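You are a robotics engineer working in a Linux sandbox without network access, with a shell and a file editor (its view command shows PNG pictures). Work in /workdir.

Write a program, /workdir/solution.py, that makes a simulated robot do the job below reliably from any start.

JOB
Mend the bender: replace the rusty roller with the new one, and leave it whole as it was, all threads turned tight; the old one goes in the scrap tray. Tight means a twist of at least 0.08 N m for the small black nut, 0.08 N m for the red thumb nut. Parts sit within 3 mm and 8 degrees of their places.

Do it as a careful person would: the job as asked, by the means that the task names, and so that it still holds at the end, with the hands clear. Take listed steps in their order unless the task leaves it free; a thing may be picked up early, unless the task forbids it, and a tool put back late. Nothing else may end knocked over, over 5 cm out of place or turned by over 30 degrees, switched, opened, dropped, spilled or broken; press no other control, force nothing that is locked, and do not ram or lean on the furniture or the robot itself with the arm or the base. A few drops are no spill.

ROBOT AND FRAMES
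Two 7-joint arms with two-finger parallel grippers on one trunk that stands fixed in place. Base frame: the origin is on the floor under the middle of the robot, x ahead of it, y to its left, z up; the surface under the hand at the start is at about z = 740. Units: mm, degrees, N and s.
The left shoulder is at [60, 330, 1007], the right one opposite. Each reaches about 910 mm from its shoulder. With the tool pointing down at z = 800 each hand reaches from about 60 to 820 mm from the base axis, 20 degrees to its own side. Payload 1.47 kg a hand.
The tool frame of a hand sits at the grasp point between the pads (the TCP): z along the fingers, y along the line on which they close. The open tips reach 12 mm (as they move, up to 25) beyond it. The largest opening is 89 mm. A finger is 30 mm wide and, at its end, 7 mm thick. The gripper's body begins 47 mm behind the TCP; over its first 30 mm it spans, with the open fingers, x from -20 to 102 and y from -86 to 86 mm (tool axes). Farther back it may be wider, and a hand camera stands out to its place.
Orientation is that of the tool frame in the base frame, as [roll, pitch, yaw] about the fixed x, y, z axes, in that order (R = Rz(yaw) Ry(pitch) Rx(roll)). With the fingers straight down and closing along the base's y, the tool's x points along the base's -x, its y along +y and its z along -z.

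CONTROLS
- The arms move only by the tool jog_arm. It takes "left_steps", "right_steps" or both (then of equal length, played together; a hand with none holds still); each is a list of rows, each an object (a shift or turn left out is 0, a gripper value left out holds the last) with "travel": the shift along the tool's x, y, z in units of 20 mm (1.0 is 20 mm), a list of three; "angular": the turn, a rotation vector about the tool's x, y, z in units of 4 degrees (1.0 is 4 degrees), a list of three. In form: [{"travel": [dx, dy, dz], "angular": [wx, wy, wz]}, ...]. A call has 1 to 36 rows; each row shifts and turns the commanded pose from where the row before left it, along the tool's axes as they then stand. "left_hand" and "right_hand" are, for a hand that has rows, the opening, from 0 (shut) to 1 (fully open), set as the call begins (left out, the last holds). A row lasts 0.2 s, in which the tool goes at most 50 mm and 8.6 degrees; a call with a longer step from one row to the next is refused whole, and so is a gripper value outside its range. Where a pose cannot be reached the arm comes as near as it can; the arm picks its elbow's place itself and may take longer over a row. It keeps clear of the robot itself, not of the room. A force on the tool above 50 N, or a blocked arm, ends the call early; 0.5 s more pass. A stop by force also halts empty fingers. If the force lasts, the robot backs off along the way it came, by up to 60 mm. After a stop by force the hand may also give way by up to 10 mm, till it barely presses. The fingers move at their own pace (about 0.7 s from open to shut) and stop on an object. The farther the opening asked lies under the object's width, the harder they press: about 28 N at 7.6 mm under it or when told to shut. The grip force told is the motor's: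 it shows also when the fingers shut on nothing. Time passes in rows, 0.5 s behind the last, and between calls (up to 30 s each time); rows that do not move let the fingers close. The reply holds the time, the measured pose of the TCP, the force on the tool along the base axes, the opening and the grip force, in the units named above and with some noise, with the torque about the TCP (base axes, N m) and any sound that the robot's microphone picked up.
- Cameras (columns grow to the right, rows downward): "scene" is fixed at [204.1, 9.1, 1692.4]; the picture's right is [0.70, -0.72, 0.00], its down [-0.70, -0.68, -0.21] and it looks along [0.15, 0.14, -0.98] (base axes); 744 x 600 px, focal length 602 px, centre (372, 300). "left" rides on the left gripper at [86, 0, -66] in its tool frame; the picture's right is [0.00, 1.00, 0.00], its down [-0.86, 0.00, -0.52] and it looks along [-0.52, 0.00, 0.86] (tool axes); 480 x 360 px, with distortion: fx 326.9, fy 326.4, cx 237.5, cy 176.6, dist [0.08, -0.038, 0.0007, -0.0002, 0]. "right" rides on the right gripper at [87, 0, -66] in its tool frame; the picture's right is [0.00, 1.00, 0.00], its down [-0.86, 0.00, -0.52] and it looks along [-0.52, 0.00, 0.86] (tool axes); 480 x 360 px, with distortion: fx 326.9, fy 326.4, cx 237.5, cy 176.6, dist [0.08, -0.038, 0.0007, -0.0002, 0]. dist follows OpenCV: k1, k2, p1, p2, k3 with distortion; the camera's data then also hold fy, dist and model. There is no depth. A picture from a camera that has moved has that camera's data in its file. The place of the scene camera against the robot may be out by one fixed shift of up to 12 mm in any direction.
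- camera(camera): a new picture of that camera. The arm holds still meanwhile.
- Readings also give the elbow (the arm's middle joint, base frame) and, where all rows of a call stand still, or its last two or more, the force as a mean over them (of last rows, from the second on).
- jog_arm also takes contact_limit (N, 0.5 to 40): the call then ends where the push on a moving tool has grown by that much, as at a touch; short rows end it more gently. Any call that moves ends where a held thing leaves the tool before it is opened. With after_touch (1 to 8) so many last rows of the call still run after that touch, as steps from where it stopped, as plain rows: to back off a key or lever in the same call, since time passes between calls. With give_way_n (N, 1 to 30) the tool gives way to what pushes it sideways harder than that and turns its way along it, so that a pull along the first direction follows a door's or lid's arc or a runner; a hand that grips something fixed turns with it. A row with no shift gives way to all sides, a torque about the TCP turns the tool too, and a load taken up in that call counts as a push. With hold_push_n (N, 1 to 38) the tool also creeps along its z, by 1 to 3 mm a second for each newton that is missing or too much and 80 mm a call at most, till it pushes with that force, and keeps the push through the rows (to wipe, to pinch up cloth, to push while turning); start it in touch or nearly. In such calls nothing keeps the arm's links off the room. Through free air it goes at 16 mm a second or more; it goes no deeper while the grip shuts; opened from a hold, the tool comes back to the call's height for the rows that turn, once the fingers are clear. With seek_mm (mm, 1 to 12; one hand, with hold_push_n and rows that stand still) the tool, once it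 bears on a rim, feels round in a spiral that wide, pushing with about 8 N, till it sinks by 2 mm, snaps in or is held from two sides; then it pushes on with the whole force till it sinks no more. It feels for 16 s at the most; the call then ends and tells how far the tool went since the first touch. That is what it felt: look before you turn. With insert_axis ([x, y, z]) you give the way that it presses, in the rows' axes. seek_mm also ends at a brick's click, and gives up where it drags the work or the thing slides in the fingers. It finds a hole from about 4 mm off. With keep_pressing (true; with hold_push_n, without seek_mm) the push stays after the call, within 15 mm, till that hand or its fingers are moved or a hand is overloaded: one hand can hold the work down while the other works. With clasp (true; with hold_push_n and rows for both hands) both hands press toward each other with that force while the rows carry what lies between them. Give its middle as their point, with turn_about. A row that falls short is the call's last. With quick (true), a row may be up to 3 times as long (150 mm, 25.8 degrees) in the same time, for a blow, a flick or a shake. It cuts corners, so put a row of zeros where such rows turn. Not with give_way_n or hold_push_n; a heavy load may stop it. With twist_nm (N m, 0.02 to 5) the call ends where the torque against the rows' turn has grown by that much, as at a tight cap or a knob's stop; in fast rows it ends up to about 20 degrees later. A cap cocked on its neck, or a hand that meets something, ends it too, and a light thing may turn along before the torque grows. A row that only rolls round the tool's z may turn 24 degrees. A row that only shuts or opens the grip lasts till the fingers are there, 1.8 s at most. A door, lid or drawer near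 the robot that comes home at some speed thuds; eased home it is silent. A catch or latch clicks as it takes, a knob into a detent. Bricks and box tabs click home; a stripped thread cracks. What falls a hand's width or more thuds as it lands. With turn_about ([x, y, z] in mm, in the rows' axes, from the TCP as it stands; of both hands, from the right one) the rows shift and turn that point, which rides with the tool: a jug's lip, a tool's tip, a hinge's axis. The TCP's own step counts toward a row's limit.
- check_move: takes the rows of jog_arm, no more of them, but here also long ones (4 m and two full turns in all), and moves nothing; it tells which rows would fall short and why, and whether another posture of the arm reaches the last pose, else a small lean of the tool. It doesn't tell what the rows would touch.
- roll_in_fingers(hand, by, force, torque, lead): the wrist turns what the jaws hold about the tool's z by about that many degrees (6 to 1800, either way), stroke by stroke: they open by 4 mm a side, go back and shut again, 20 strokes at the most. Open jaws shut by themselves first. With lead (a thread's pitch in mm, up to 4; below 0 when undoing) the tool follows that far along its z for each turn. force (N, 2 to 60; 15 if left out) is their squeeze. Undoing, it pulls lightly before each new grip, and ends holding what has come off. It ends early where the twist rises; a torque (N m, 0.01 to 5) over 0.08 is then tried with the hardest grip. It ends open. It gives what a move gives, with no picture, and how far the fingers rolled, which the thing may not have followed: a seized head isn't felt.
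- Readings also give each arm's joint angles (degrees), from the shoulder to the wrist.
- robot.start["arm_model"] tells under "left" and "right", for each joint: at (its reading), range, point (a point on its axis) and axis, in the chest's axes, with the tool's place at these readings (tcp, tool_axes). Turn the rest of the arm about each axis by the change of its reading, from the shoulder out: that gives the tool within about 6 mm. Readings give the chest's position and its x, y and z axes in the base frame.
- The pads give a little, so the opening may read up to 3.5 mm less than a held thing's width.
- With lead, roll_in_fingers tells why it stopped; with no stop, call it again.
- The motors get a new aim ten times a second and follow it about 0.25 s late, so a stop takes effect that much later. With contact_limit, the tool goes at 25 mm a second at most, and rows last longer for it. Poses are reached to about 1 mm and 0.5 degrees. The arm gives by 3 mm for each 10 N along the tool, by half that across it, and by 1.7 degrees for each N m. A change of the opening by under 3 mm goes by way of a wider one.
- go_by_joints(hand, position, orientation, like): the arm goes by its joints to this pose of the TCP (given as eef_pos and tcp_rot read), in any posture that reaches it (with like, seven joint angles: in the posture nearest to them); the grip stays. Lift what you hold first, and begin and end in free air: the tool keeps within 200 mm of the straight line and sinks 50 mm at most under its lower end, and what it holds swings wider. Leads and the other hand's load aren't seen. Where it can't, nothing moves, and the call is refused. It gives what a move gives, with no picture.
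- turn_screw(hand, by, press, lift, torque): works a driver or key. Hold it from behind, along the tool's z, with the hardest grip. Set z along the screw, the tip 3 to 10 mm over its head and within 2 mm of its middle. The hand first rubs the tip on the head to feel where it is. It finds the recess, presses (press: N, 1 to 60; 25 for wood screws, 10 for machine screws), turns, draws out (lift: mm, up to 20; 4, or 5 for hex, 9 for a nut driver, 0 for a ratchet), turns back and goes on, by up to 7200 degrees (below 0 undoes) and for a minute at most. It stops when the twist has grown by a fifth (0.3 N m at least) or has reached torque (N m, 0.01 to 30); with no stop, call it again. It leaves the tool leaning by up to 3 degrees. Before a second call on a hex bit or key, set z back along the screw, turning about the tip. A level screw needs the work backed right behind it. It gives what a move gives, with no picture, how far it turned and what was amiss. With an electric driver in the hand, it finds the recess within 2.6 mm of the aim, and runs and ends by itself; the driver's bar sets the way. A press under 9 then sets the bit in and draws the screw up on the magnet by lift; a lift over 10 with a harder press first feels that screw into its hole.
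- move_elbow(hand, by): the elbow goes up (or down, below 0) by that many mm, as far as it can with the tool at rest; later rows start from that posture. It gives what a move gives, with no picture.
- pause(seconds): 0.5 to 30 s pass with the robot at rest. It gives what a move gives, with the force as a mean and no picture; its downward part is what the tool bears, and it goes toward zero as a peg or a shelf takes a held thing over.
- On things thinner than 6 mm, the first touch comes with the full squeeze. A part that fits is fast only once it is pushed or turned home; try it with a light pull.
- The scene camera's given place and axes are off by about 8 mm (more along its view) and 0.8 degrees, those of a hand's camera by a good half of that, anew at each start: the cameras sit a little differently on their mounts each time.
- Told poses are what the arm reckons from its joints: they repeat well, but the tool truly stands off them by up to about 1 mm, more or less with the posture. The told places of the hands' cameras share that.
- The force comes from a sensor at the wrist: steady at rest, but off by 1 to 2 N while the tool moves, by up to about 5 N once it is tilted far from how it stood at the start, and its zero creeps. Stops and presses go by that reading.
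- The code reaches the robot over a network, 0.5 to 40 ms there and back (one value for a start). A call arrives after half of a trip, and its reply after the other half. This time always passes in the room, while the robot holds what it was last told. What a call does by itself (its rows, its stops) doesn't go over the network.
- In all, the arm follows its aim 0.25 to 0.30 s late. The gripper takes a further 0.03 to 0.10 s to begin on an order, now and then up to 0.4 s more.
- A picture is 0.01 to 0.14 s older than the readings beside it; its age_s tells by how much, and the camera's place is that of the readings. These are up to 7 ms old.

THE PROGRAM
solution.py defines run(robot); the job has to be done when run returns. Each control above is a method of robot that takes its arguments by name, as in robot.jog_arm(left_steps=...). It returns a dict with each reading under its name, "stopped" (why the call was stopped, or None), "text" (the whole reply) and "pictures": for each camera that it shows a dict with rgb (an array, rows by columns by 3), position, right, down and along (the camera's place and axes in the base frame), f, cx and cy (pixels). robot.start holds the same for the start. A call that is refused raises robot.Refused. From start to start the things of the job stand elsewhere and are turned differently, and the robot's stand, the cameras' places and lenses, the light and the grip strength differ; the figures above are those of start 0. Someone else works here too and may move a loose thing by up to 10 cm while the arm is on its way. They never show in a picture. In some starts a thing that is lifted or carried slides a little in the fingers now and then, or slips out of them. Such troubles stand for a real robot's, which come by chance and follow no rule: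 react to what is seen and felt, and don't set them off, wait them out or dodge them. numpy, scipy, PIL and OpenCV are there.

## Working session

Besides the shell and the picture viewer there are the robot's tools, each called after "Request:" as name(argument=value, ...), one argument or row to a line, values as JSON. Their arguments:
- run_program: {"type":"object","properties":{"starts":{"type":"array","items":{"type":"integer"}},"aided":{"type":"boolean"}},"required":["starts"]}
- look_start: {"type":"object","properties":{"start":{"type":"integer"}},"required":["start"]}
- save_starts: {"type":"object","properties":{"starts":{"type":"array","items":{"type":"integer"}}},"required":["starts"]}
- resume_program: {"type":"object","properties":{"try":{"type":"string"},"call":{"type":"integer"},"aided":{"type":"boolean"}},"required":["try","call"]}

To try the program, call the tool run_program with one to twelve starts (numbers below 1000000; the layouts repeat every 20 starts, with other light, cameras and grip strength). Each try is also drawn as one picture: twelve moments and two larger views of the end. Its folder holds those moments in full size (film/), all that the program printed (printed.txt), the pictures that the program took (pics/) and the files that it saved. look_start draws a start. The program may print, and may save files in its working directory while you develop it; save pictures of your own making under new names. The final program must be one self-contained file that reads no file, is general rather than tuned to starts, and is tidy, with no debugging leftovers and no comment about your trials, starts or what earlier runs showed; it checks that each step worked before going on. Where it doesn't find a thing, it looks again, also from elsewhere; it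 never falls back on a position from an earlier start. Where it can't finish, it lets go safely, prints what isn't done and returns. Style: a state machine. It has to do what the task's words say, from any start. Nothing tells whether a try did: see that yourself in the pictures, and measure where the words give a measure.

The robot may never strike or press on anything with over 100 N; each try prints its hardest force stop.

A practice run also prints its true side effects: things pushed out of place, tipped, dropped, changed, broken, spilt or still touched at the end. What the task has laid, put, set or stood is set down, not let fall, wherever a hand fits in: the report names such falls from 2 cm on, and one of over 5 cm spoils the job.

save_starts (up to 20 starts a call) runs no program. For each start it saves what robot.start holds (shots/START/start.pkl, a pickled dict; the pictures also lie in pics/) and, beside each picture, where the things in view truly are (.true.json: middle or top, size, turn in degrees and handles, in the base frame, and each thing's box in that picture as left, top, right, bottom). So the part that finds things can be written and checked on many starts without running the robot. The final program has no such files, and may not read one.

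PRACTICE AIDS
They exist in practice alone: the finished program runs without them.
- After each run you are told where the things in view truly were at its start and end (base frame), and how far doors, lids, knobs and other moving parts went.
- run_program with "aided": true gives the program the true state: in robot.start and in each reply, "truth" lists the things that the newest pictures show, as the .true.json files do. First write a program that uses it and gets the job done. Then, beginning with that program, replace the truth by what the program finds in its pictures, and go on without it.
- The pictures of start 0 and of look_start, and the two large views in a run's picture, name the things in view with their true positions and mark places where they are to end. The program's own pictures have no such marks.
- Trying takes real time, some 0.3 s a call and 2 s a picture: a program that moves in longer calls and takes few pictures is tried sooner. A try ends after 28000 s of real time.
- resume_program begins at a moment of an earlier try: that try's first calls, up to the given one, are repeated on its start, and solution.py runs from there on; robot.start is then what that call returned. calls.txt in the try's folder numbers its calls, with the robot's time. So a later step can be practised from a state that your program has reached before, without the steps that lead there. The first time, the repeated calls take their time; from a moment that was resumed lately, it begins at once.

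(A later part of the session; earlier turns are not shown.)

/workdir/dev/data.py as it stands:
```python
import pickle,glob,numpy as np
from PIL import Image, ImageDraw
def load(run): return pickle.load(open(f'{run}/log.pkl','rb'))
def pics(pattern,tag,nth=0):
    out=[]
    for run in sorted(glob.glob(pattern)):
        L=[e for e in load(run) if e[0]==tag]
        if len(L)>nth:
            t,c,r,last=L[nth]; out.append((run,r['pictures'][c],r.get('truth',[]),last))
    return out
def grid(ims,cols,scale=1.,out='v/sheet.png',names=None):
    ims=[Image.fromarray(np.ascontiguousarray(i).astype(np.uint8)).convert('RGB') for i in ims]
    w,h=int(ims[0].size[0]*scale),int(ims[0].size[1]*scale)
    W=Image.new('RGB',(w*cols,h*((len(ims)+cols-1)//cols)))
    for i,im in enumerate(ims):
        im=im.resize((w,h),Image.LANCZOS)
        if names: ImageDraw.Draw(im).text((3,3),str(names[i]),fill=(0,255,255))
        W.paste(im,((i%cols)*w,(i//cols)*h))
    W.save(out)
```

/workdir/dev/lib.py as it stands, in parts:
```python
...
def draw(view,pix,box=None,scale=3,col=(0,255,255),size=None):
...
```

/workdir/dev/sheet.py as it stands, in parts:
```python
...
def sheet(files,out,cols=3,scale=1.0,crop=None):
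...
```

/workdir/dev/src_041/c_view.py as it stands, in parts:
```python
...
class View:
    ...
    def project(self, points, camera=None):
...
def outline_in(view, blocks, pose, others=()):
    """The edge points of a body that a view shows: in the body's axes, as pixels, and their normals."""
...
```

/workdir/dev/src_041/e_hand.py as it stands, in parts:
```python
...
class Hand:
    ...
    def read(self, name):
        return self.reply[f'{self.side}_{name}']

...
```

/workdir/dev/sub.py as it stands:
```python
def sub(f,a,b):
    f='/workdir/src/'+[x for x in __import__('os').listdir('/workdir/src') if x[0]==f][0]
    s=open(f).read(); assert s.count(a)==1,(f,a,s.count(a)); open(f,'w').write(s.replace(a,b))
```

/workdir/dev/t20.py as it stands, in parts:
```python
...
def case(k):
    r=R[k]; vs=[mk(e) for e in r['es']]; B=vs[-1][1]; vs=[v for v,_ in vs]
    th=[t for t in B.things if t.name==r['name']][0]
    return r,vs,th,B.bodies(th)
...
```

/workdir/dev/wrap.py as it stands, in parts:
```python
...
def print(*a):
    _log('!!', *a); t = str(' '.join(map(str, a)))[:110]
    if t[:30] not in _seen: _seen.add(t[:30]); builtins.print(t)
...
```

View /workdir/v/sheet.png

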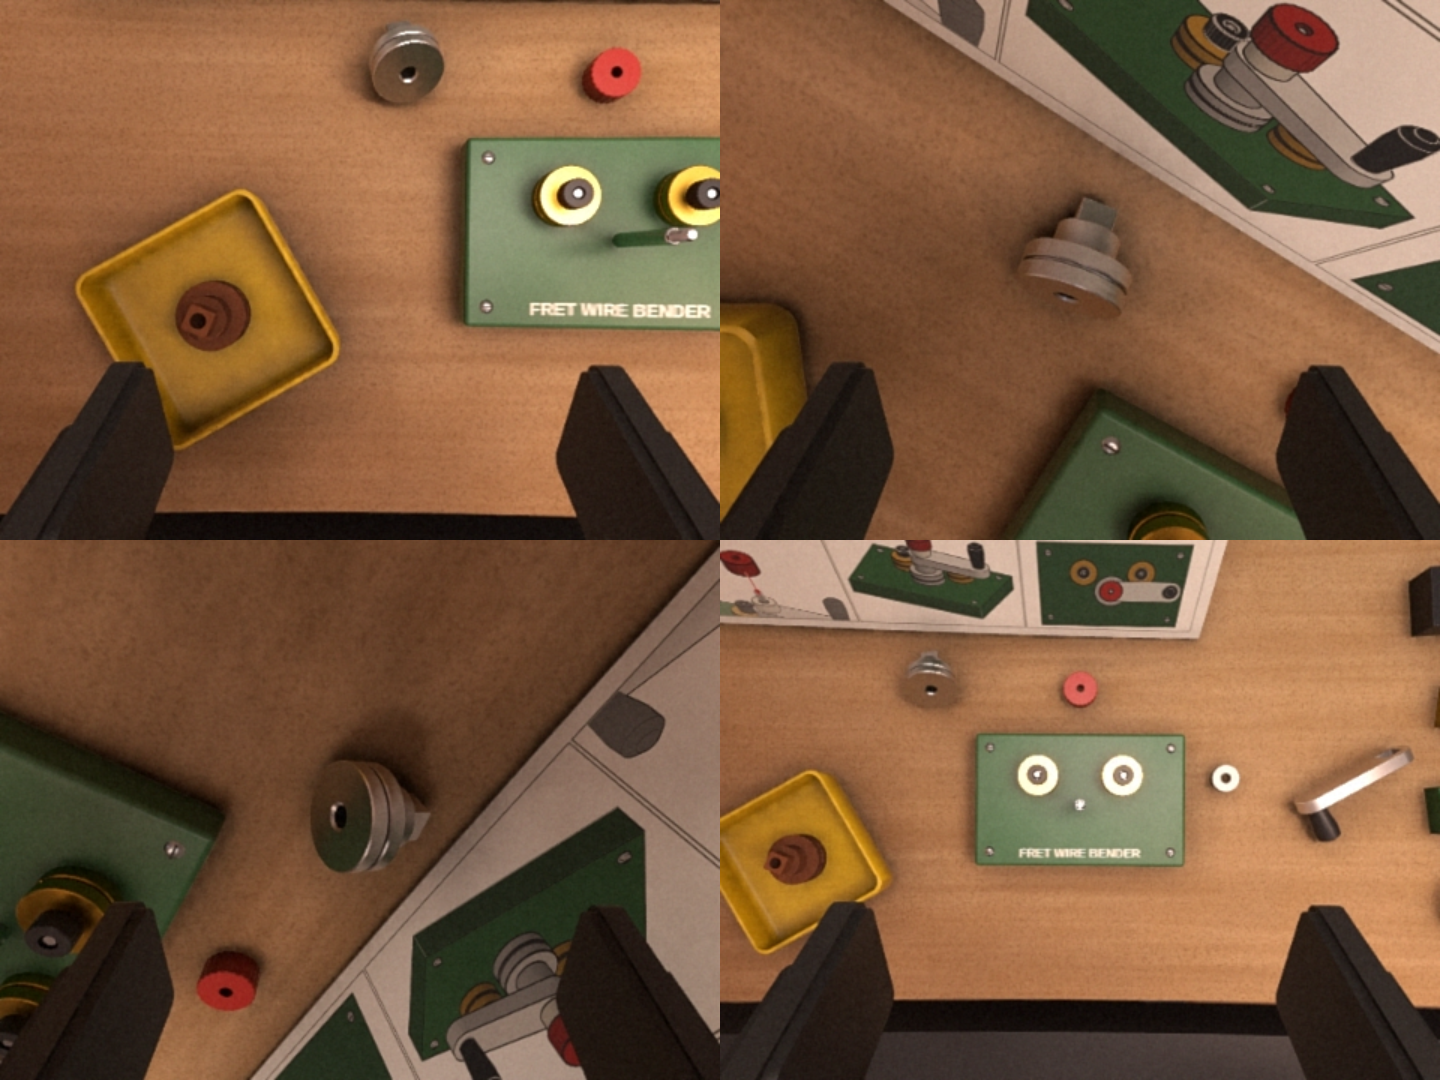

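```bash
cd /workdir && cat > dev/e42.py <<'EOF'
import sys
sys.path.insert(0,'/workdir/dev')
from sub import sub
sub('g', """        skin = self.skin(max(hand.opening, opening or 0))
""", """        widths = [hand.opening] if opening is None else np.linspace(hand.opening, opening, 4)
        skin = np.unique(np.vstack([self.skin(width) for width in widths]), axis=0)
""")
EOF
python3 dev/e42.py; grep -l "tumbled" dev/*.py; cat dev/rl.py; cat src/c_view.py | sed -n 1,110p
```

```text
dev/new_tumbled.py
dev/story.py
dev/t12.py
dev/t14.py
dev/t17.py
dev/t18.py
dev/t19.py
dev/t20.py
dev/t22.py
dev/t24.py
dev/wrap.py
from lib import *
exec(src('a','b','c','d','e','f'))
np.set_printoptions(precision=2,suppress=True,linewidth=200)
def hand_of(l): return pose_of(l['right_eef_pos'],Rotation.from_euler('xyz',l['right_tcp_rot'],degrees=True).as_matrix())
def mk(e):
    t,c,r,l,b=e
    v=View(r['pictures'][c],hand_of(l),l['right_opening'],b['mount'],b['wood'] if b['wood'] is not None else (.31,-.38)); v.tag=t; v.truth={q['name']:q for q in r.get('truth',[])}
    B=Bench(); B.level=b['level']
    for th in B.things: th.place,th.pose=b[th.name]
    v.grasp=b['grasp']; v.held=b['held']
    return v,B
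def P(p): return '%s yaw %.1f tilt %.1f' % (p[:3, 3], yaw_of(p), tilt_of(p))

# ---------------------------------------------------------------- seeing

SIGHT_STEPS = np.r_[np.geomspace(0.8, 30.0, 19), np.arange(37.0, 135.0, 7.0)]
FINGER_HULLS = np.array([[[16, -0.5, 1], [16, 8, 1], [16, -0.5, -45], [16, 11, -45]],
                         [[16, 2, -16], [16, 15, -16], [20, 4, -70], [20, 32, -70]]])


def tip_reach(opening):
    """How far the fingertips stand beyond the TCP."""
    return float(np.interp(opening, [0, 20, 40, 60, 75, 89], [24.2, 25.0, 23.7, 20.8, 17.0, 11.8]))


def hues(rgb):
    """Redness, blueness and lightness of a picture, on a scale of logarithms."""
    level = np.log(cv2.GaussianBlur(np.asarray(rgb, np.float32), (0, 0), 1) + 8)
    return np.stack([level[..., 0] - level[..., 1], level[..., 2] - level[..., 1], level.mean(-1)], -1)


def wood_hue(rgb):
    """The commonest warm hue in a picture from above the table."""
    pairs = hues(rgb)[..., :2].reshape(-1, 2)
    counts, reds, blues = np.histogram2d(*pairs.T, bins=40, range=[(0.05, 0.85), (-0.9, -0.1)])
    i, j = np.unravel_index(ndimage.gaussian_filter(counts, 1).argmax(), counts.shape)
    return np.array([reds[i:i + 2].mean(), blues[j:j + 2].mean()])


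class View:
    """One picture of the hand camera. Its mount, a pose in the camera's axes, corrects the told place."""

    def __init__(self, picture, hand, opening, mount, wood):
        self.rgb = np.asarray(picture['rgb'], np.float32)
        self.smooth = cv2.GaussianBlur(self.rgb, (0, 0), 0.6)
        axes = np.c_[picture['right'], picture['down'], picture['along']]
        self.told = pose_of(picture['position'], Rotation.from_matrix(axes).as_matrix())
        self.focus = np.array([picture['f'], picture.get('fy', picture['f'])])
        self.centre = np.array([picture['cx'], picture['cy']])
        self.lens = np.array(picture.get('dist', np.zeros(5)), float)
        self.hand, self.mount = hand, mount
        self.clear = np.zeros(self.rgb.shape[:2], np.uint8)
        self.clear[4:-4, 4:-4] = 1
        for side in (-1, 1):
            for hull in FINGER_HULLS:
                corners = (hull + [0, opening / 2, tip_reach(opening)]) * [1, side, 1]
                corners = self.project(carry(hand, np.vstack([corners, corners * [-1, 1, 1]])))
                cv2.fillConvexPoly(self.clear, cv2.convexHull(corners.round().astype(np.int32)), 0)
        self.masks = self.colours(wood)

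    @property
    def camera(self):
        return self.told @ self.mount

    def project(self, points, camera=None):
        camera = self.camera if camera is None else camera
        local = (points - camera[:3, 3]) @ camera[:3, :3]
        x, y = np.moveaxis(np.clip(local[..., :2] / np.maximum(local[..., 2:], 1), -1.2, 1.2), -1, 0)
        k1, k2, p1, p2, k3 = self.lens
        rr = x * x + y * y
        bulge = 1 + rr * (k1 + rr * (k2 + rr * k3))
        u = x * bulge + 2 * p1 * x * y + p2 * (rr + 2 * x * x)
        v = y * bulge + 2 * p2 * x * y + p1 * (rr + 2 * y * y)
        return np.stack([u, v], -1) * self.focus + self.centre

    def scale_at(self, point):
        """How far the picture of a point goes for a step along x and for one along y."""
        return (self.project(point + np.eye(3)[:2]) - self.project(point)).T

    def level_shift(self, point, pixels):
        """The level shift of a point that shifts its picture by so many pixels."""
        return np.r_[np.linalg.lstsq(self.scale_at(point), pixels, rcond=None)[0], 0]

    def sample(self, image, pixels):
        pixels = np.asarray(pixels, np.float32)
        return cv2.remap(image, pixels[..., 0], pixels[..., 1], cv2.INTER_LINEAR,
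                         borderMode=cv2.BORDER_REPLICATE)

    def colours(self, wood):
        """Masks by colour, judged against the hue of the table's wood."""
        redness, blueness, light = np.moveaxis(hues(self.rgb), -1, 0)
        redness, blueness = redness - wood[0], blueness - wood[1]
        woody = (redness > -0.12) & (redness < 0.16) & (blueness > -0.14) & (blueness < 0.1)
        light = light - np.median(light[woody] if woody.sum() > 500 else light)
        lit = light > -1.35
        masks = {'bare': woody & (light > -0.65),
                 'green': (redness < -0.27) & (blueness < 0.17) & (blueness > -0.3) & lit,
                 'yellow': blueness < -0.33,
                 'red': (redness > 0.12) & (blueness > 0.06) & (redness + 2 * blueness > 0.5),
                 'rust': (redness > 0.15) & (redness < 0.5) & (np.abs(blueness) < 0.14) & (light < -0.2),
                 'pale': (redness < 0.03) & (redness > -0.45) & (blueness > 0.13) & (blueness < 0.55) & lit}
        return {name: (mask * self.clear).astype(np.float32) for name, mask in masks.items()}

    def shows(self, pixels):
        height, width = self.clear.shape
        u, v = np.moveaxis(pixels.round().astype(int), -1, 0)
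        return self.clear[np.clip(v, 0, height - 1), np.clip(u, 0, width - 1)] > 0


def hidden(points, eye, bodies):
    """Which points the bodies, pairs of blocks and pose, hide from the eye."""
    sight = eye - points
    sight /= np.linalg.norm(sight, axis=1, keepdims=True)
    trail = points[:, None] + sight[:, None] * SIGHT_STEPS[:, None]
    covered = np.zeros(len(points), bool)
    for blocks, pose in bodies:
        local = carry(np.linalg.inv(pose), trail)
        for block in blocks:
            if not block.hole:
                covered |= (block.distance(local) < -0.25).any(1)
    return covered
```

```bash
cd /workdir && cat dev/wrap.py; for f in $(grep -l tumbled dev/t[0-9]*.py | xargs ls -t | head -2); do echo "== $f"; cat $f; done
```

```text
# ======================= development wrapper (not part of the final program)
import builtins, pickle, time, traceback
_out = open('out.txt', 'w')
def _log(*a): builtins.print(*a, file=_out, flush=True)
_seen = set()
def print(*a):
    _log('!!', *a); t = str(' '.join(map(str, a)))[:110]
    if t[:30] not in _seen: _seen.add(t[:30]); builtins.print(t)
np.set_printoptions(precision=2, suppress=True, linewidth=200)
class _Spy:
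    def __init__(s, robot):
        s.r = robot; s.start = robot.start; s.Refused = robot.Refused; s.last = robot.start; s.log = []; s.T = {}; s.state = ''; s.n = 0; s.job = None
        s.note(robot.start)
    def note(s, r):
        for t in r.get('truth', []):
            o = s.T.get(t['name'])
            if 'centre' in t and 'yaw' in t and not any(k in t['name'] for k in ('blue', 'black', 'brass')):
                if o and (np.abs(np.subtract(o['centre'], t['centre'])).max() > 1 or abs(o['yaw'] - t['yaw']) > 2 or abs(o['tilt'] - t['tilt']) > 2):
                    _log('      TRUTH', t['name'], t['centre'], t['yaw'], 'tilt', t['tilt'], t['foot_top_z'])
                    s.T[t['name']] = t
                elif not o: s.T[t['name']] = t
    def __getattr__(s, name):
        def call(**kw):
            r = getattr(s.r, name)(**kw); s.n += 1
            if name == 'camera':
                j = s.job
                belief = {t.name: (t.place, None if t.pose is None else t.pose.copy()) for t in j.bench.things}
                belief.update(mount=j.mount.copy(), wood=j.wood, level=j.bench.level, grasp=None if j.grasp is None else j.grasp.copy(), held=j.held and j.held.name)
                s.log.append((s.state, kw['camera'], r, {k: v for k, v in s.last.items() if k not in ('pictures', 'truth', 'arm_model')}, belief))
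                _log('   #%d pic %d' % (s.n, len(s.log) - 1))
            elif name != 'check_move':
                s.last = r
                h = kw.get('hand') or ('left' if 'left_steps' in kw else 'right')
                opts = {k: (round(v, 2) if isinstance(v, float) else v) for k, v in kw.items() if not k.endswith('steps') and k not in ('hand', 'position', 'orientation', 'like')}
                rpy = r[h + '_tcp_rot']; st = stance_of(pose_of(r[h + '_eef_pos'], Rotation.from_euler('xyz', rpy, degrees=True).as_matrix()), -130)
                extra = [l for l in r['text'].split('\n') if any(k in l for k in ('leant', 'ound', 'short', 'rolled', 'out of'))]
                _log('   #%d %s %s t%.0f' % (s.n, name[:4], len(kw.get(h + '_steps', [])), r['time_s']), st.round(1), 'F', r[h + '_force'], 'Mz', r[h + '_moment'][2], 'op', r[h + '_opening'], 'J7', r[h + '_joint angles'][6], opts or '', (r['stopped'] or '')[:75], extra or '')
            elif 'short' in r['text']: _log('   #%d check' % s.n, r['text'][-110:])
            s.note(r)
            return r
        return call
def _trace(cls, name, show=None):
    f = getattr(cls, name)
    def g(self, *a, **k):
        if show is None:
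            self.robot.state = name; _log('STATE', name, self.part and self.part.name, 'cpu %.0f' % time.process_time())
            try: return f(self, *a, **k)
            except (Setback, self.robot.Refused): raise
            except Exception: _log(traceback.format_exc()); raise
        r = f(self, *a, **k); _log('     ', name, show(self, a, r)); return r
    g.__name__ = name
    setattr(cls, name, g)
def _p(p): return '%s yaw %.1f tilt %.1f' % (p[:3, 3], yaw_of(p), tilt_of(p))
for _n in 'park_left_arm find_bender survey measure_bender recover search take lift unscrew put_aside scrap tighten_guides put_on leave_on_post start_thread screw_on inspect withdraw give_up make_room drag_out'.split():
    if hasattr(Job, _n): _trace(Job, _n)
_trace(Job, 'seen_on_post', lambda s, a, r: '%s %s q %.2f' % (a[1].name, _p(r[0]), r[1]))
_trace(Job, 'seen_in_hand', lambda s, a, r: '%s %s (was %s) q %.2f' % (s.held.name, r[0][:3, 3], s.grasp[:3, 3], r[1]))
_trace(Job, 'look_at_post', lambda s, a, r: _p(s.bench.bender.pose))
def _spy_fn(name, show):
    f = globals()[name]
    def g(*a, **k):
        r = f(*a, **k)
        if traceback.extract_stack(limit=2)[0].name != '<listcomp>' and traceback.extract_stack(limit=2)[0].name != 'sightings': _log('     ', name, show(a, r))
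        return r
    globals()[name] = g
_spy_fn('settle', lambda a, r: '%s %s q %.2f' % (a[1].name, _p(r[0]), r[1]))
_spy_fn('sightings', lambda a, r: a[1].name + ' ' + '; '.join('%s q %.2f' % (p[:3, 3].round(), q) for p, q in r[:4]))
_trace(Bench, 'tumbled', lambda s, a, r: '%s %s q %.2f' % (a[1].name, _p(r[0]), r[1]))
_spy_fn('calibrated', lambda a, r: '%s q %.2f mount %s' % (_p(r[0]), r[1], a[0][0].mount[:3, 3]))
def run(robot):
    spy = _Spy(robot); spy.job = job = Job(spy)
    try: job.run()
    finally:
        pickle.dump(spy.log, open('log.pkl', 'wb')); _log('END cpu %.0f setbacks %d' % (time.process_time(), job.setbacks))
== dev/t24.py
from t20 import *
import sys
ks=[k for k,r in enumerate(R) if r['name']=='new roller']
def job(a):
    k,var=a
    r=R[k]; vs=[mk(e) for e in r['es']]; B=vs[-1][1]; vs=[v for v,_ in vs]; th=B.new
    if var: th.blocks.append(disc(19.55,*var,hole=True))
    pose,q=B.tumbled(vs,th,r['near']); T=r['T']
    c=carry(pose,(th.skin.max(0)+th.skin.min(0))/2)
    return '%.2f/e%2.0f/t%3.0f'%(q,min(99,gap(c,T['centre'])) if T else 99,tilt_of(pose))
V=[None,(6.3,7.5),(6.9,6.9)]
if __name__=='__main__':
    ks=[k for k in ks if R[k]['pos']]+[k for k in ks if not R[k]['pos'] and R[k]['q']>0.15][:8]
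    with Pool(2) as p: O=p.map(job,[(k,v) for k in ks for v in V],1)
    for i,k in enumerate(ks): print(k,R[k]['run'],R[k]['pos'] and R[k]['T']['tilt'],*O[i*len(V):(i+1)*len(V)],sep='  ')
== dev/t18.py
import os; os.environ["OMP_NUM_THREADS"]=os.environ["OPENBLAS_NUM_THREADS"]="1"
from rl import *
import pickle, sys
from multiprocessing import Pool
cv2.setNumThreads(1)
R=pickle.load(open('/tmp/t17.pkl','rb'))
if len(sys.argv)>1: exec(open(sys.argv[1]).read())
def job(k):
    r=R[k]; vs=[mk(e) for e in r['es']]; B=vs[-1][1]; vs=[v for v,_ in vs]
    th=[t for t in B.things if t.name==r['name']][0]; others=B.bodies(th)
    pose,q=B.tumbled(vs,th,r['near'])
    T=r['T']; c=carry(pose,(th.skin.max(0)+th.skin.min(0))/2)
    err=gap(c,T['centre']) if T else 999
    col=np.mean([colour_share(v,th.colour,th,pose,others) for v in vs]); gr=np.mean([ground_share(v,th,pose,others) for v in vs])
    return k,q,err,tilt_of(pose),col,gr,pose
if __name__=='__main__':
    with Pool(2) as p: O=p.map(job,range(len(R)),1)
    pickle.dump(O,open('/tmp/t18.pkl','wb'))
    for name in ('new roller','rusty roller','crank','red thumb nut','white spacer'):
        good=[];miss=[];wrong=[];neg=[]
        for k,q,err,t,col,gr,_ in O:
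            r=R[k]
            if r['name']!=name: continue
            s='%d:q%.2f/e%.0f/t%.0f(%s)/c%.2f/g%.2f'%(k,q,err,t,r['T'] and r['T']['tilt'],col,gr)
            if not r['pos']: neg.append(q); continue
            ok=abs(t-r['T']['tilt'])<12 and err<7
            (good if ok and q>.38 else wrong if q>.38 else miss).append(s)
        print(name,'good',len(good),'miss',len(miss),'wrong',len(wrong),'neg',np.round(sorted(neg)[::-1][:4],2))
        print('   miss',*miss); print('   wrong',*wrong)
```

```bash
cd /workdir && cat dev/t17.py dev/t20.py dev/lib.py; ls -la /tmp/t17.pkl; grep -c "tumbled new roller" runs/*/out.txt | grep -v ":0" | tr '\n' ' '
```

```text
# collect all tumbled() cases with truth
from rl import *
import re, pickle
from multiprocessing import Pool
def job(run):
    L=load('runs/'+run); out=[]; pics=[]; st=[]; seen=[]
    lines=open('runs/%s/out.txt'%run).read().split('\n')
    for k,l in enumerate(lines):
        m=re.match(r'\s+#\d+ pic (\d+)',l)
        if m: pics.append(int(m.group(1))); st=[]
        m=re.match(r'\s+settle (.*?) \[(.*?)\] yaw (\S+) tilt (\S+) q (\S+)',l)
        if m: st.append((m.group(1),np.array(m.group(2).split(),float),float(m.group(3))))
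        m=re.match(r'\s+tumbled (.*?) \[(.*?)\] yaw (\S+) tilt (\S+) q (\S+)',l)
        if m and len(st)==2:
            es=[L[i] for i in pics[-2:]]; vs=[mk(e)[0] for e in es]
            name=m.group(1); T=vs[0].truth.get(name) or vs[1].truth.get(name)
            v=vs[0]; c=v.told; h=st[0][1][2]
            th=[t for t in mk(es[0])[1].things if t.name==name][0]
            zc=h+th.middle[2]; aim=c[:3,3]+c[:3,2]*(zc-c[2,3])/c[2,2]
            near=upright(*aim[:2],h,st[0][2])@pose_of(-th.middle*[1,1,0])
            pos=T is not None and gap(T['centre'],aim)<(45 if name=='crank' else 28)
            key=(name,tuple((aim[:2]/25).round()),pos)
            if seen.count(key)>=(3 if pos else 1) or (not pos and sum(not s[2] for s in seen)>=5): continue
            seen.append(key)
            es=[(e[0],e[1],{'pictures':{e[1]:e[2]['pictures'][e[1]]},'truth':e[2].get('truth',[])},e[3],e[4]) for e in es]
            out.append(dict(run=run,pics=pics[-2:],es=es,name=name,near=near,pos=pos,T=T,q=float(m.group(5)),tilt=float(m.group(4))))
    return out
if __name__=='__main__':
    runs=[r.split('/')[1] for r in sorted(glob.glob('runs/02[0-9]_start*/log.pkl')+glob.glob('runs/03[0-9]_start*/log.pkl'))]
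    with Pool(2) as p: R=sum(p.map(job,runs,1),[])
    pickle.dump(R,open('/tmp/t17.pkl','wb')); print(len(R),sum(r['pos'] for r in R))
    import collections
    print(collections.Counter((r['name'],r['pos'],r['pos'] and r['T']['tilt']>9) for r in R))
# cache the coarse options of tumbled for the chosen cases
import os
os.environ['OMP_NUM_THREADS']=os.environ['OPENBLAS_NUM_THREADS']='1'
from rl import *
import pickle
from multiprocessing import Pool
cv2.setNumThreads(1)
R=pickle.load(open('/tmp/t17.pkl','rb'))
def case(k):
    r=R[k]; vs=[mk(e) for e in r['es']]; B=vs[-1][1]; vs=[v for v,_ in vs]
    th=[t for t in B.things if t.name==r['name']][0]
    return r,vs,th,B.bodies(th)
def coarse(k):
    r,views,thing,others=case(k); near=r['near']
    long = thing.blocks[0].core.max() > 0
    blocks = thing.blocks[:2] + thing.blocks[3:]
    tilts = [(0, 0), *itertools.product((14, 28), range(0, 360, 45))]
    ways = yaw_of(near) + np.arange(0, 360, 180 if long else 20)
    tilts += itertools.product({45, 90, thing.side_tilt}, ways)
    spins = (0, 8, -8, 180, 188, 172) if long else [0]
    eyes, options = [view.camera[:3, 3] for view in views], []
    for (tilt, way), spin, rise in itertools.product(tilts, spins, (0, 14)):
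        rotation = Rotation.from_rotvec(tilt * heading(way), degrees=True).as_matrix() @ near[:3, :3] @ turn('z', spin)
        pose = pose_of(carry(near, thing.middle), rotation) @ pose_of(-thing.middle)
        pose = raised(pose, near[2, 3] + rise - carry(pose, thing.skin)[:, 2].min())
        marks = [carry(slide_onto_edges(view, blocks, pose, 14, others)[0], thing.middle) for view in views]
        pose = shifted(pose, meeting_point(eyes, marks) - carry(pose, thing.middle))
        options.append((tilt,way,spin,rise,[best_shift(view, *outline_in(view, blocks, pose, others)[1:], 2)[1] for view in views],[colour_share(view, thing.colour, thing, pose, others) for view in views], pose))
    return options
if __name__=='__main__':
    for k in (173,170,61):
        r,vs,th,others=case(k); O=coarse(k); print(k,r['run'],r['pics'],r['T']['centre'],r['T']['tilt'],r['near'][:3,3])
        for o in sorted(O,key=lambda o:-sum(o[4]))[:10]:
            p,s=fit(vs,th.blocks[:2]+th.blocks[3:],o[6],[3,3,3,8,8,0],others,(6,4,3,2,1.5))
            print('  ',o[0],round(o[1]),o[3],np.round(o[4],2),np.round(o[5],2),carry(o[6],th.middle),o[6][:3,2],'-> %.2f'%s,p[:3,2],'low %.0f'%carry(p,th.skin)[:,2].min())
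import glob,sys
sys.path.insert(0,'/workdir/dev')
from data import *
def src(*names):
    fs=sorted(glob.glob('/workdir/src/*.py'))
    return ''.join(open(f).read() for f in fs if not names or f.split('/')[-1][0] in names)
def draw(view,pix,box=None,scale=3,col=(0,255,255),size=None):
    import cv2
    im=view.rgb.astype(np.uint8)
    x0,y0,x1,y1=box if box is not None else (0,0,480,360)
    im=cv2.copyMakeBorder(im,200,200,200,200,0)[y0+200:y1+200,x0+200:x1+200]
    im=cv2.resize(im,None,fx=scale,fy=scale,interpolation=cv2.INTER_CUBIC)
    for u,v in pix:
        cv2.circle(im,(int(round(((u-x0+.5)*scale-.5)*8)),int(round(((v-y0+.5)*scale-.5)*8))),6,col,-1,cv2.LINE_AA,3)
    return im
-rw-r--r-- 1 agent agent 212013457 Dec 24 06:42 /tmp/t17.pkl
runs/025_start9/out.txt:1 runs/026_start2/out.txt:12 runs/027_start0/out.txt:10 runs/027_start18/out.txt:25 runs/027_start6/out.txt:41 runs/027_start9/out.txt:1 runs/028_start12/out.txt:5 runs/028_start9/out.txt:1 runs/029_start21/out.txt:6 runs/029_start34/out.txt:2 runs/030_start34/out.txt:42 runs/031_start32/out.txt:23 runs/036_start109/out.txt:1 runs/036_start115/out.txt:1 runs/037_start127/out.txt:2 runs/039_start169/out.txt:1 runs/041_start194/out.txt:2 runs/042_start221/out.txt:32 runs/042_start223/out.txt:1 
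```

```bash
cd /workdir && sed -i "s#glob.glob('runs/03\[0-9\]_start\*/log.pkl'))#glob.glob('runs/03[0-9]_start*/log.pkl')+glob.glob('runs/04[0-9]_start*/log.pkl'))#" dev/t17.py && time python3 dev/t17.py && time python3 dev/t18.py
```

```text
304 178
Counter({('crank', False, False): 75, ('crank', True, True): 69, ('rusty roller', True, True): 61, ('new roller', False, False): 36, ('new roller', True, True): 26, ('red thumb nut', True, True): 16, ('white spacer', False, False): 10, ('red thumb nut', False, False): 3, ('rusty roller', False, False): 2, ('white spacer', True, True): 2, ('red thumb nut', True, False): 2, ('crank', True, False): 1, ('new roller', True, False): 1})
Still running in the background as job /tmp/bash_jobs.1000/acaf8f4bd2f1 (pid 16298).
real	0m17.728s
user	0m28.347s
sys	0m4.803s
```

```bash
cat /tmp/bash_jobs.1000/acaf8f4bd2f1/stdout; ps aux | grep t18 | head
```

```text
304 178
Counter({('crank', False, False): 75, ('crank', True, True): 69, ('rusty roller', True, True): 61, ('new roller', False, False): 36, ('new roller', True, True): 26, ('red thumb nut', True, True): 16, ('white spacer', False, False): 10, ('red thumb nut', False, False): 3, ('rusty roller', False, False): 2, ('white spacer', True, True): 2, ('red thumb nut', True, False): 2, ('crank', True, False): 1, ('new roller', True, False): 1})
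agent    16467  0.0  0.0   4320  2672 ?        S    10:11   0:00 grep t18
```

```bash
cat /tmp/bash_jobs.1000/acaf8f4bd2f1/stdout; cp /tmp/t18.pkl /tmp/t18_base.pkl
```

```text
304 178
Counter({('crank', False, False): 75, ('crank', True, True): 69, ('rusty roller', True, True): 61, ('new roller', False, False): 36, ('new roller', True, True): 26, ('red thumb nut', True, True): 16, ('white spacer', False, False): 10, ('red thumb nut', False, False): 3, ('rusty roller', False, False): 2, ('white spacer', True, True): 2, ('red thumb nut', True, False): 2, ('crank', True, False): 1, ('new roller', True, False): 1})
new roller good 11 miss 15 wrong 1 neg [0.29 0.27 0.27 0.25]
   miss 59:q0.30/e4/t40(90)/c0.40/g0.86 60:q0.26/e3/t42(90)/c0.49/g0.90 61:q0.30/e5/t34(90)/c0.45/g0.88 67:q0.13/e29/t99(89)/c1.00/g0.32 92:q0.30/e2/t114(120)/c0.51/g0.93 104:q0.17/e10/t90(120)/c0.57/g0.64 105:q0.17/e11/t89(120)/c0.39/g0.61 172:q0.16/e22/t114(115)/c0.41/g0.77 177:q0.34/e4/t119(115)/c0.29/g0.78 183:q0.32/e3/t122(115)/c0.40/g0.78 184:q0.29/e4/t119(115)/c0.29/g0.79 265:q0.17/e11/t89(120)/c0.54/g0.63 266:q0.20/e13/t124(120)/c0.38/g0.63 267:q0.19/e12/t91(120)/c0.55/g0.63 268:q0.20/e11/t87(120)/c0.53/g0.63
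   wrong 32:q0.38/e11/t115(120)/c0.42/g0.53
rusty roller good 54 miss 6 wrong 1 neg [0.07 0.07]
   miss 120:q0.21/e20/t47(46)/c0.32/g0.85 121:q0.15/e14/t41(46)/c0.36/g0.84 124:q0.20/e14/t37(46)/c0.60/g0.90 125:q0.22/e20/t47(46)/c0.31/g0.85 127:q0.18/e16/t45(46)/c0.45/g0.90 129:q0.18/e16/t40(46)/c0.49/g0.80
   wrong 130:q0.47/e17/t132(46)/c0.57/g0.96
crank good 64 miss 5 wrong 1 neg [0.34 0.34 0.32 0.3 ]
   miss 50:q0.31/e24/t10(0)/c0.73/g0.57 79:q0.23/e16/t55(98)/c0.50/g0.70 119:q0.35/e3/t28(23)/c0.74/g1.00 245:q0.24/e7/t95(98)/c0.62/g0.66 250:q0.24/e66/t92(98)/c0.39/g0.35
   wrong 197:q0.51/e6/t106(90)/c0.54/g0.67
red thumb nut good 17 miss 1 wrong 0 neg [0.26 0.23 0.22]
   miss 163:q0.34/e7/t92(90)/c0.20/g1.00
   wrong
white spacer good 2 miss 0 wrong 0 neg [0.39 0.3  0.28 0.24]
   miss
   wrong
```

```bash
cd /workdir && cat > dev/t39.py <<'EOF'
from t20 import *
import sys
O=pickle.load(open('/tmp/t18.pkl','rb'))
rows=[]
for k in map(int,sys.argv[1:]):
    r,vs,th,others=case(k); pose=O[k][6]; row=[]
    for v in vs:
        c=v.project(np.array(r['T']['centre'])).round().astype(int); box=(c[0]-70,c[1]-60,c[0]+70,c[1]+60)
        row.append(draw(v,outline_in(v,th.blocks,pose,others)[1][::3],box,2))
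        rgb=v.rgb; v.rgb=np.dstack([v.masks['pale'],v.masks['bare']*.4,1-v.masks['bare']-v.masks['pale']])*255*[1,1,.6]
        row.append(draw(v,[],box,2)); v.rgb=rgb
    rows.append(np.hstack(row)); print(k,r['run'],r['pics'])
cv2.imwrite('v/sheet.png',np.vstack(rows)[...,::-1])
EOF
python3 dev/t39.py 59 67 92 104 172 177
```

```text
59 027_start18 [107, 108]
67 027_start6 [72, 73]
92 028_start12 [52, 53]
104 029_start21 [90, 91]
172 030_start34 [123, 124]
177 031_start32 [43, 44]
```

View /workdir/v/sheet.png

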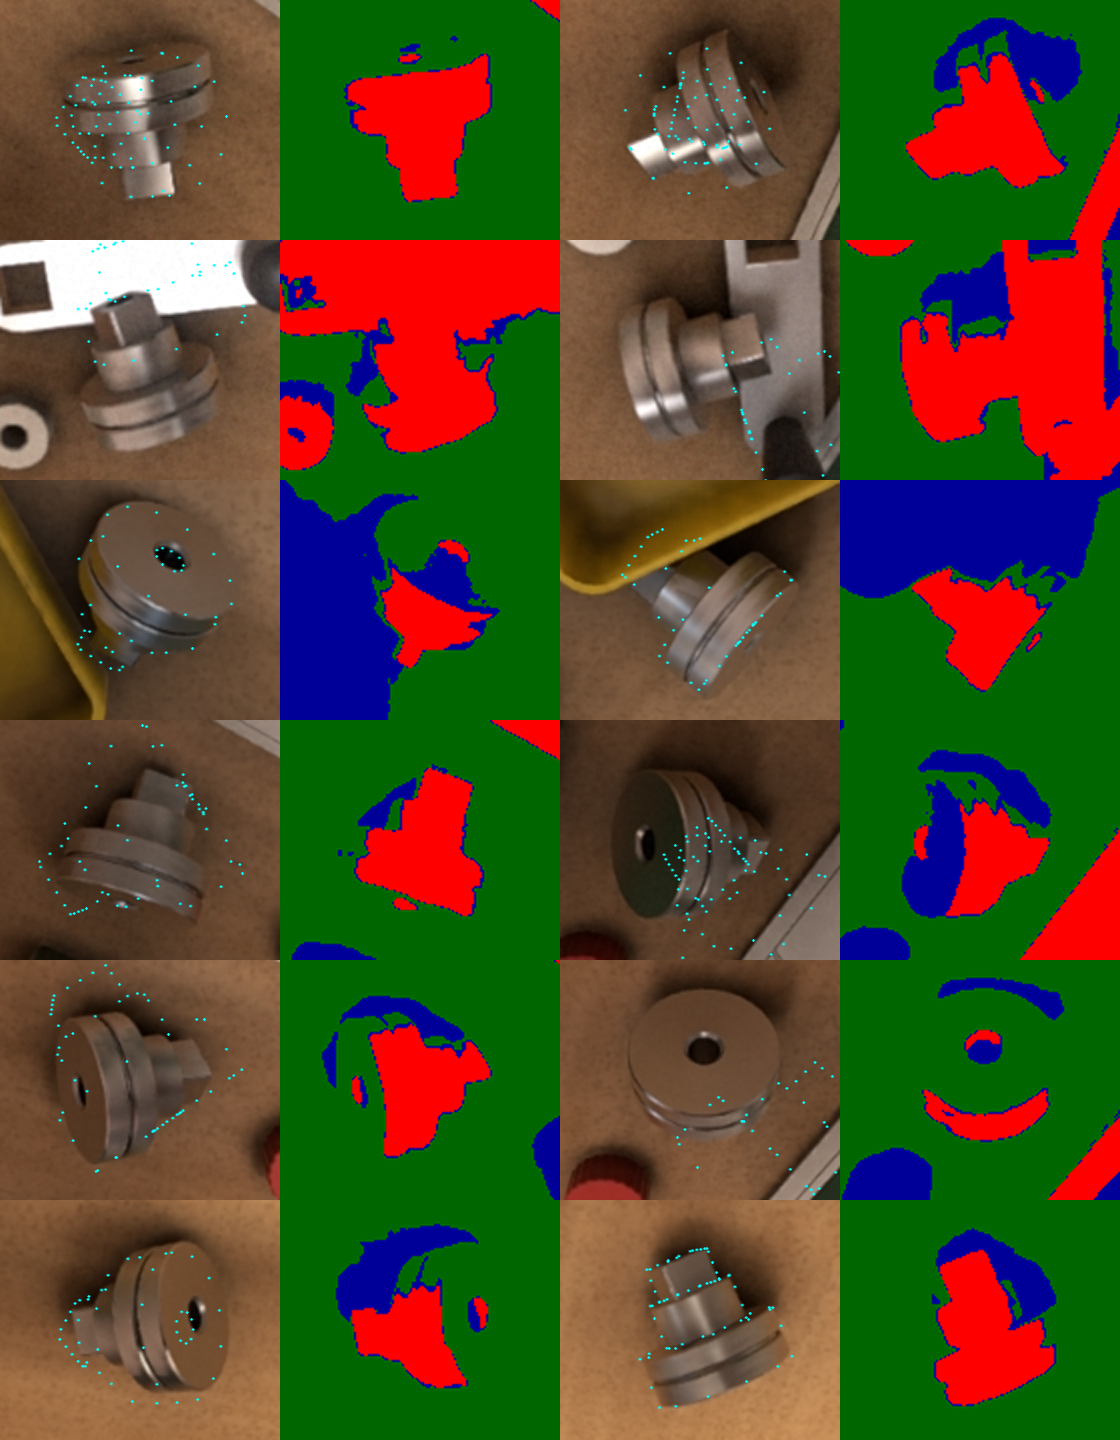

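```bash
cd /workdir && python3 - <<'EOF'
import glob,re,collections
n=0; C=collections.defaultdict(list); slips=collections.Counter()
for f in sorted(glob.glob('runs/0[2-4][0-9]_start*/out.txt')):
    t=open(f).read()
    if 'INJECT' in t: continue
    n+=1
    for name in ('new roller','rusty roller','crank','red thumb nut','white spacer'):
        ti=[float(x) for x in re.findall(r'TRUTH %s .*? tilt (\d+)'%name,t)]
        if ti and max(ti)>60: C[name].append(f.split('/')[1])
    for m in re.findall(r'STATE (\w+) (.*?) cpu \d+\n(?:(?!STATE).*\n)*?!! \w+: .*(?:left the)',t): slips[m[1]]+=1
print(n); print(dict(C)); print(slips)
EOF
```

```text
121
{'crank': ['033_start77'], 'rusty roller': ['037_start157', '040_start179']}
Counter({'crank': 10, 'new roller': 6, 'rusty roller': 6})
```

```bash
cd /workdir && cat src/b_shapes.py | sed -n 60,172p; sed -n 110,141p src/c_view.py
```

```text
            share = facing[i] / (facing[i] - facing[j])
            at = self.outline[i] * (1 - share) + self.outline[j] * share
            points.append(np.c_[np.tile(at, (len(self.levels), 1)), self.levels])
            ways.append(np.tile([0.0, 0.0, 1.0], (len(self.levels), 1)))
        return np.vstack(points), np.vstack(ways)


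def disc(radius, low, high, x=0.0, y=0.0, hole=False):
    return Block(radius, radius, radius, low, high, x, y, hole)


@dataclass
class Hold:
    """Where the fingertips go on a part, along its x and over its foot, and its width there."""
    along: float
    over: float
    width: float


@dataclass(eq=False)
class Thing:
    """A thing of the job. Its own axes have their origin in its foot, on the axis of its hole."""
    name: str
    colour: str
    blocks: list
    period: float = 0.0        # it looks the same after a turn by this much; 0 if it is round
    holds: tuple = ()          # how it is held; the last one serves when it has toppled
    seat: float = 0.0          # height of its foot over the table when it is home on the post
    side_tilt: float = 90.0    # its tilt when it lies on its side
    place: str = 'lost'        # post, hand, loose, tray or lost
    pose: np.ndarray = None
    toppled: bool = False

    @property
    def hold(self):
        return self.holds[-1 if self.toppled else 0]

    @property
    def width(self):
        return self.hold.width

    @property
    def body(self):
        return self.blocks, self.pose

    @property
    def is_askew(self):
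        return tilt_of(self.pose) > ASKEW

    @property
    def height(self):
        return max(block.high for block in self.blocks)

    @property
    def flip(self):
        """The half turn, in its own axes, that puts its top where its foot was."""
        return pose_of([0, 0, self.height], turn('x', 180))

    @property
    def skin(self):
        """Points on its rims, in its own axes."""
        return np.vstack([block.rims(3) for block in self.blocks if not block.hole])

    @property
    def middle(self):
        """The middle of its lowest block, in its own axes."""
        return np.r_[self.blocks[0].middle, self.blocks[0].high / 2]


PLATE_TOP = 20.0
POST_TOP = 79.0
THREAD_START, PITCH = 73.2, 1.0
TRAY_FLOOR = 4.0
GUIDES = [(22.95, -32.95), (22.95, 32.95)]
GUIDE_NUT_FOOT, GUIDE_NUT_TOP = 34.5, 43.3


def make_bender():
    blocks = [Block(52.6, 83.5, 3, 0, PLATE_TOP, 3.5)]
    for x, y in GUIDES:
        blocks += [disc(15.7, 20.3, 33.9, x, y), disc(7.6, GUIDE_NUT_FOOT, GUIDE_NUT_TOP, x, y),
                   disc(2.2, 42.8, 42.8, x, y, hole=True)]
    blocks += [disc(3.9, PLATE_TOP, 66), disc(2.7, 66, POST_TOP)]
    return Thing('bender', 'green', blocks, period=360)


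def make_tray():
    return Thing('scrap tray', 'yellow', [Block(55, 55, 8, 0, 28, wall=3.5)], period=90)


def make_roller(name, colour):
    blocks = [disc(19.55, 0, 13.8), disc(11.85, 13.8, 26.2), Block(6.9, 6.9, 0.3, 26.2, 35.6),
              disc(4.15, 0, 35.6, hole=True)]
    holds = Hold(0, 28.0, 14.0), Hold(0, -8.0, 39.1)
    return Thing(name, colour, blocks, period=90, holds=holds, seat=20.0, side_tilt=120)


def make_crank():
    blocks = [Block(48.3, 12.7, 12.6, 0, 10, 34.7), disc(8.8, 10, 38, 69.7),
              Block(7.45, 7.45, 0.3, 0, 10, hole=True)]
    holds = Hold(20, 2.0, 25.8), Hold(69.7, 16.0, 17.6)
    return Thing('crank', 'pale', blocks, period=360, holds=holds, seat=46.3, side_tilt=98)


def make_spacer():
    blocks = [disc(10.7, 0.4, 9.6), disc(4.25, 0.4, 9.6, hole=True)]
    return Thing('white spacer', 'pale', blocks, holds=(Hold(0, 2.5, 21.5),), seat=56.7)


def make_nut():
    blocks = [disc(13.4, 0, 12.8), disc(3.2, 0, 12.8, hole=True)]
    return Thing('red thumb nut', 'red', blocks, holds=(Hold(0, 2.5, 27.3),), seat=67.1)



def outline_in(view, blocks, pose, others=()):
    """The edge points of a body that a view shows: in the body's axes, as pixels, and their normals."""
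    eye = view.camera[:3, 3]
    edges = [block.edges(carry(np.linalg.inv(pose), eye)) for block in blocks]
    local, ways = (np.vstack(part) for part in zip(*edges))
    points = carry(pose, local)
    pixels = view.project(points)
    along = view.project(carry(pose, local + 0.1 * ways)) - pixels
    keep = view.shows(pixels)
    keep[keep] = ~hidden(points[keep], eye, [(blocks, pose), *others])
    along = along[keep] / np.maximum(np.linalg.norm(along[keep], axis=1, keepdims=True), 1e-9)
    return local[keep], pixels[keep], along[:, ::-1] * [1, -1]


def edges_near(view, pixels, normals, reach):
    """Along each normal, the offset in pixels of the best edge within reach, and its strength."""
    offsets = np.arange(-reach - 1, reach + 1.01, 0.5)
    across = pixels[:, None] + normals[:, None] * offsets[:, None]
    sideways = (normals[:, ::-1] * [1, -1])[:, None]
    profile = sum(view.sample(view.smooth, across + side * sideways) for side in (-1.2, 0, 1.2)) / 3
    slope = np.linalg.norm(profile[:, 2:] - profile[:, :-2], axis=2)
    slope *= 8 / np.sqrt(profile.mean((1, 2))[:, None] + 4)
    left, here, right = slope[:, :-2], slope[:, 1:-1], slope[:, 2:]
    offsets = offsets[2:-2]
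    merit = np.sqrt(here) * ((here >= left) & (here > right)) / (1 + (offsets / reach) ** 2)
    rows, best = np.arange(len(pixels)), merit.argmax(1)
    a, b, c = left[rows, best], here[rows, best], right[rows, best]
    offset = offsets[best] + np.clip(0.25 * (c - a) / np.maximum(2 * b - a - c, 1e-6), -0.5, 0.5)
    return offset, b * (merit[rows, best] > 0)
```

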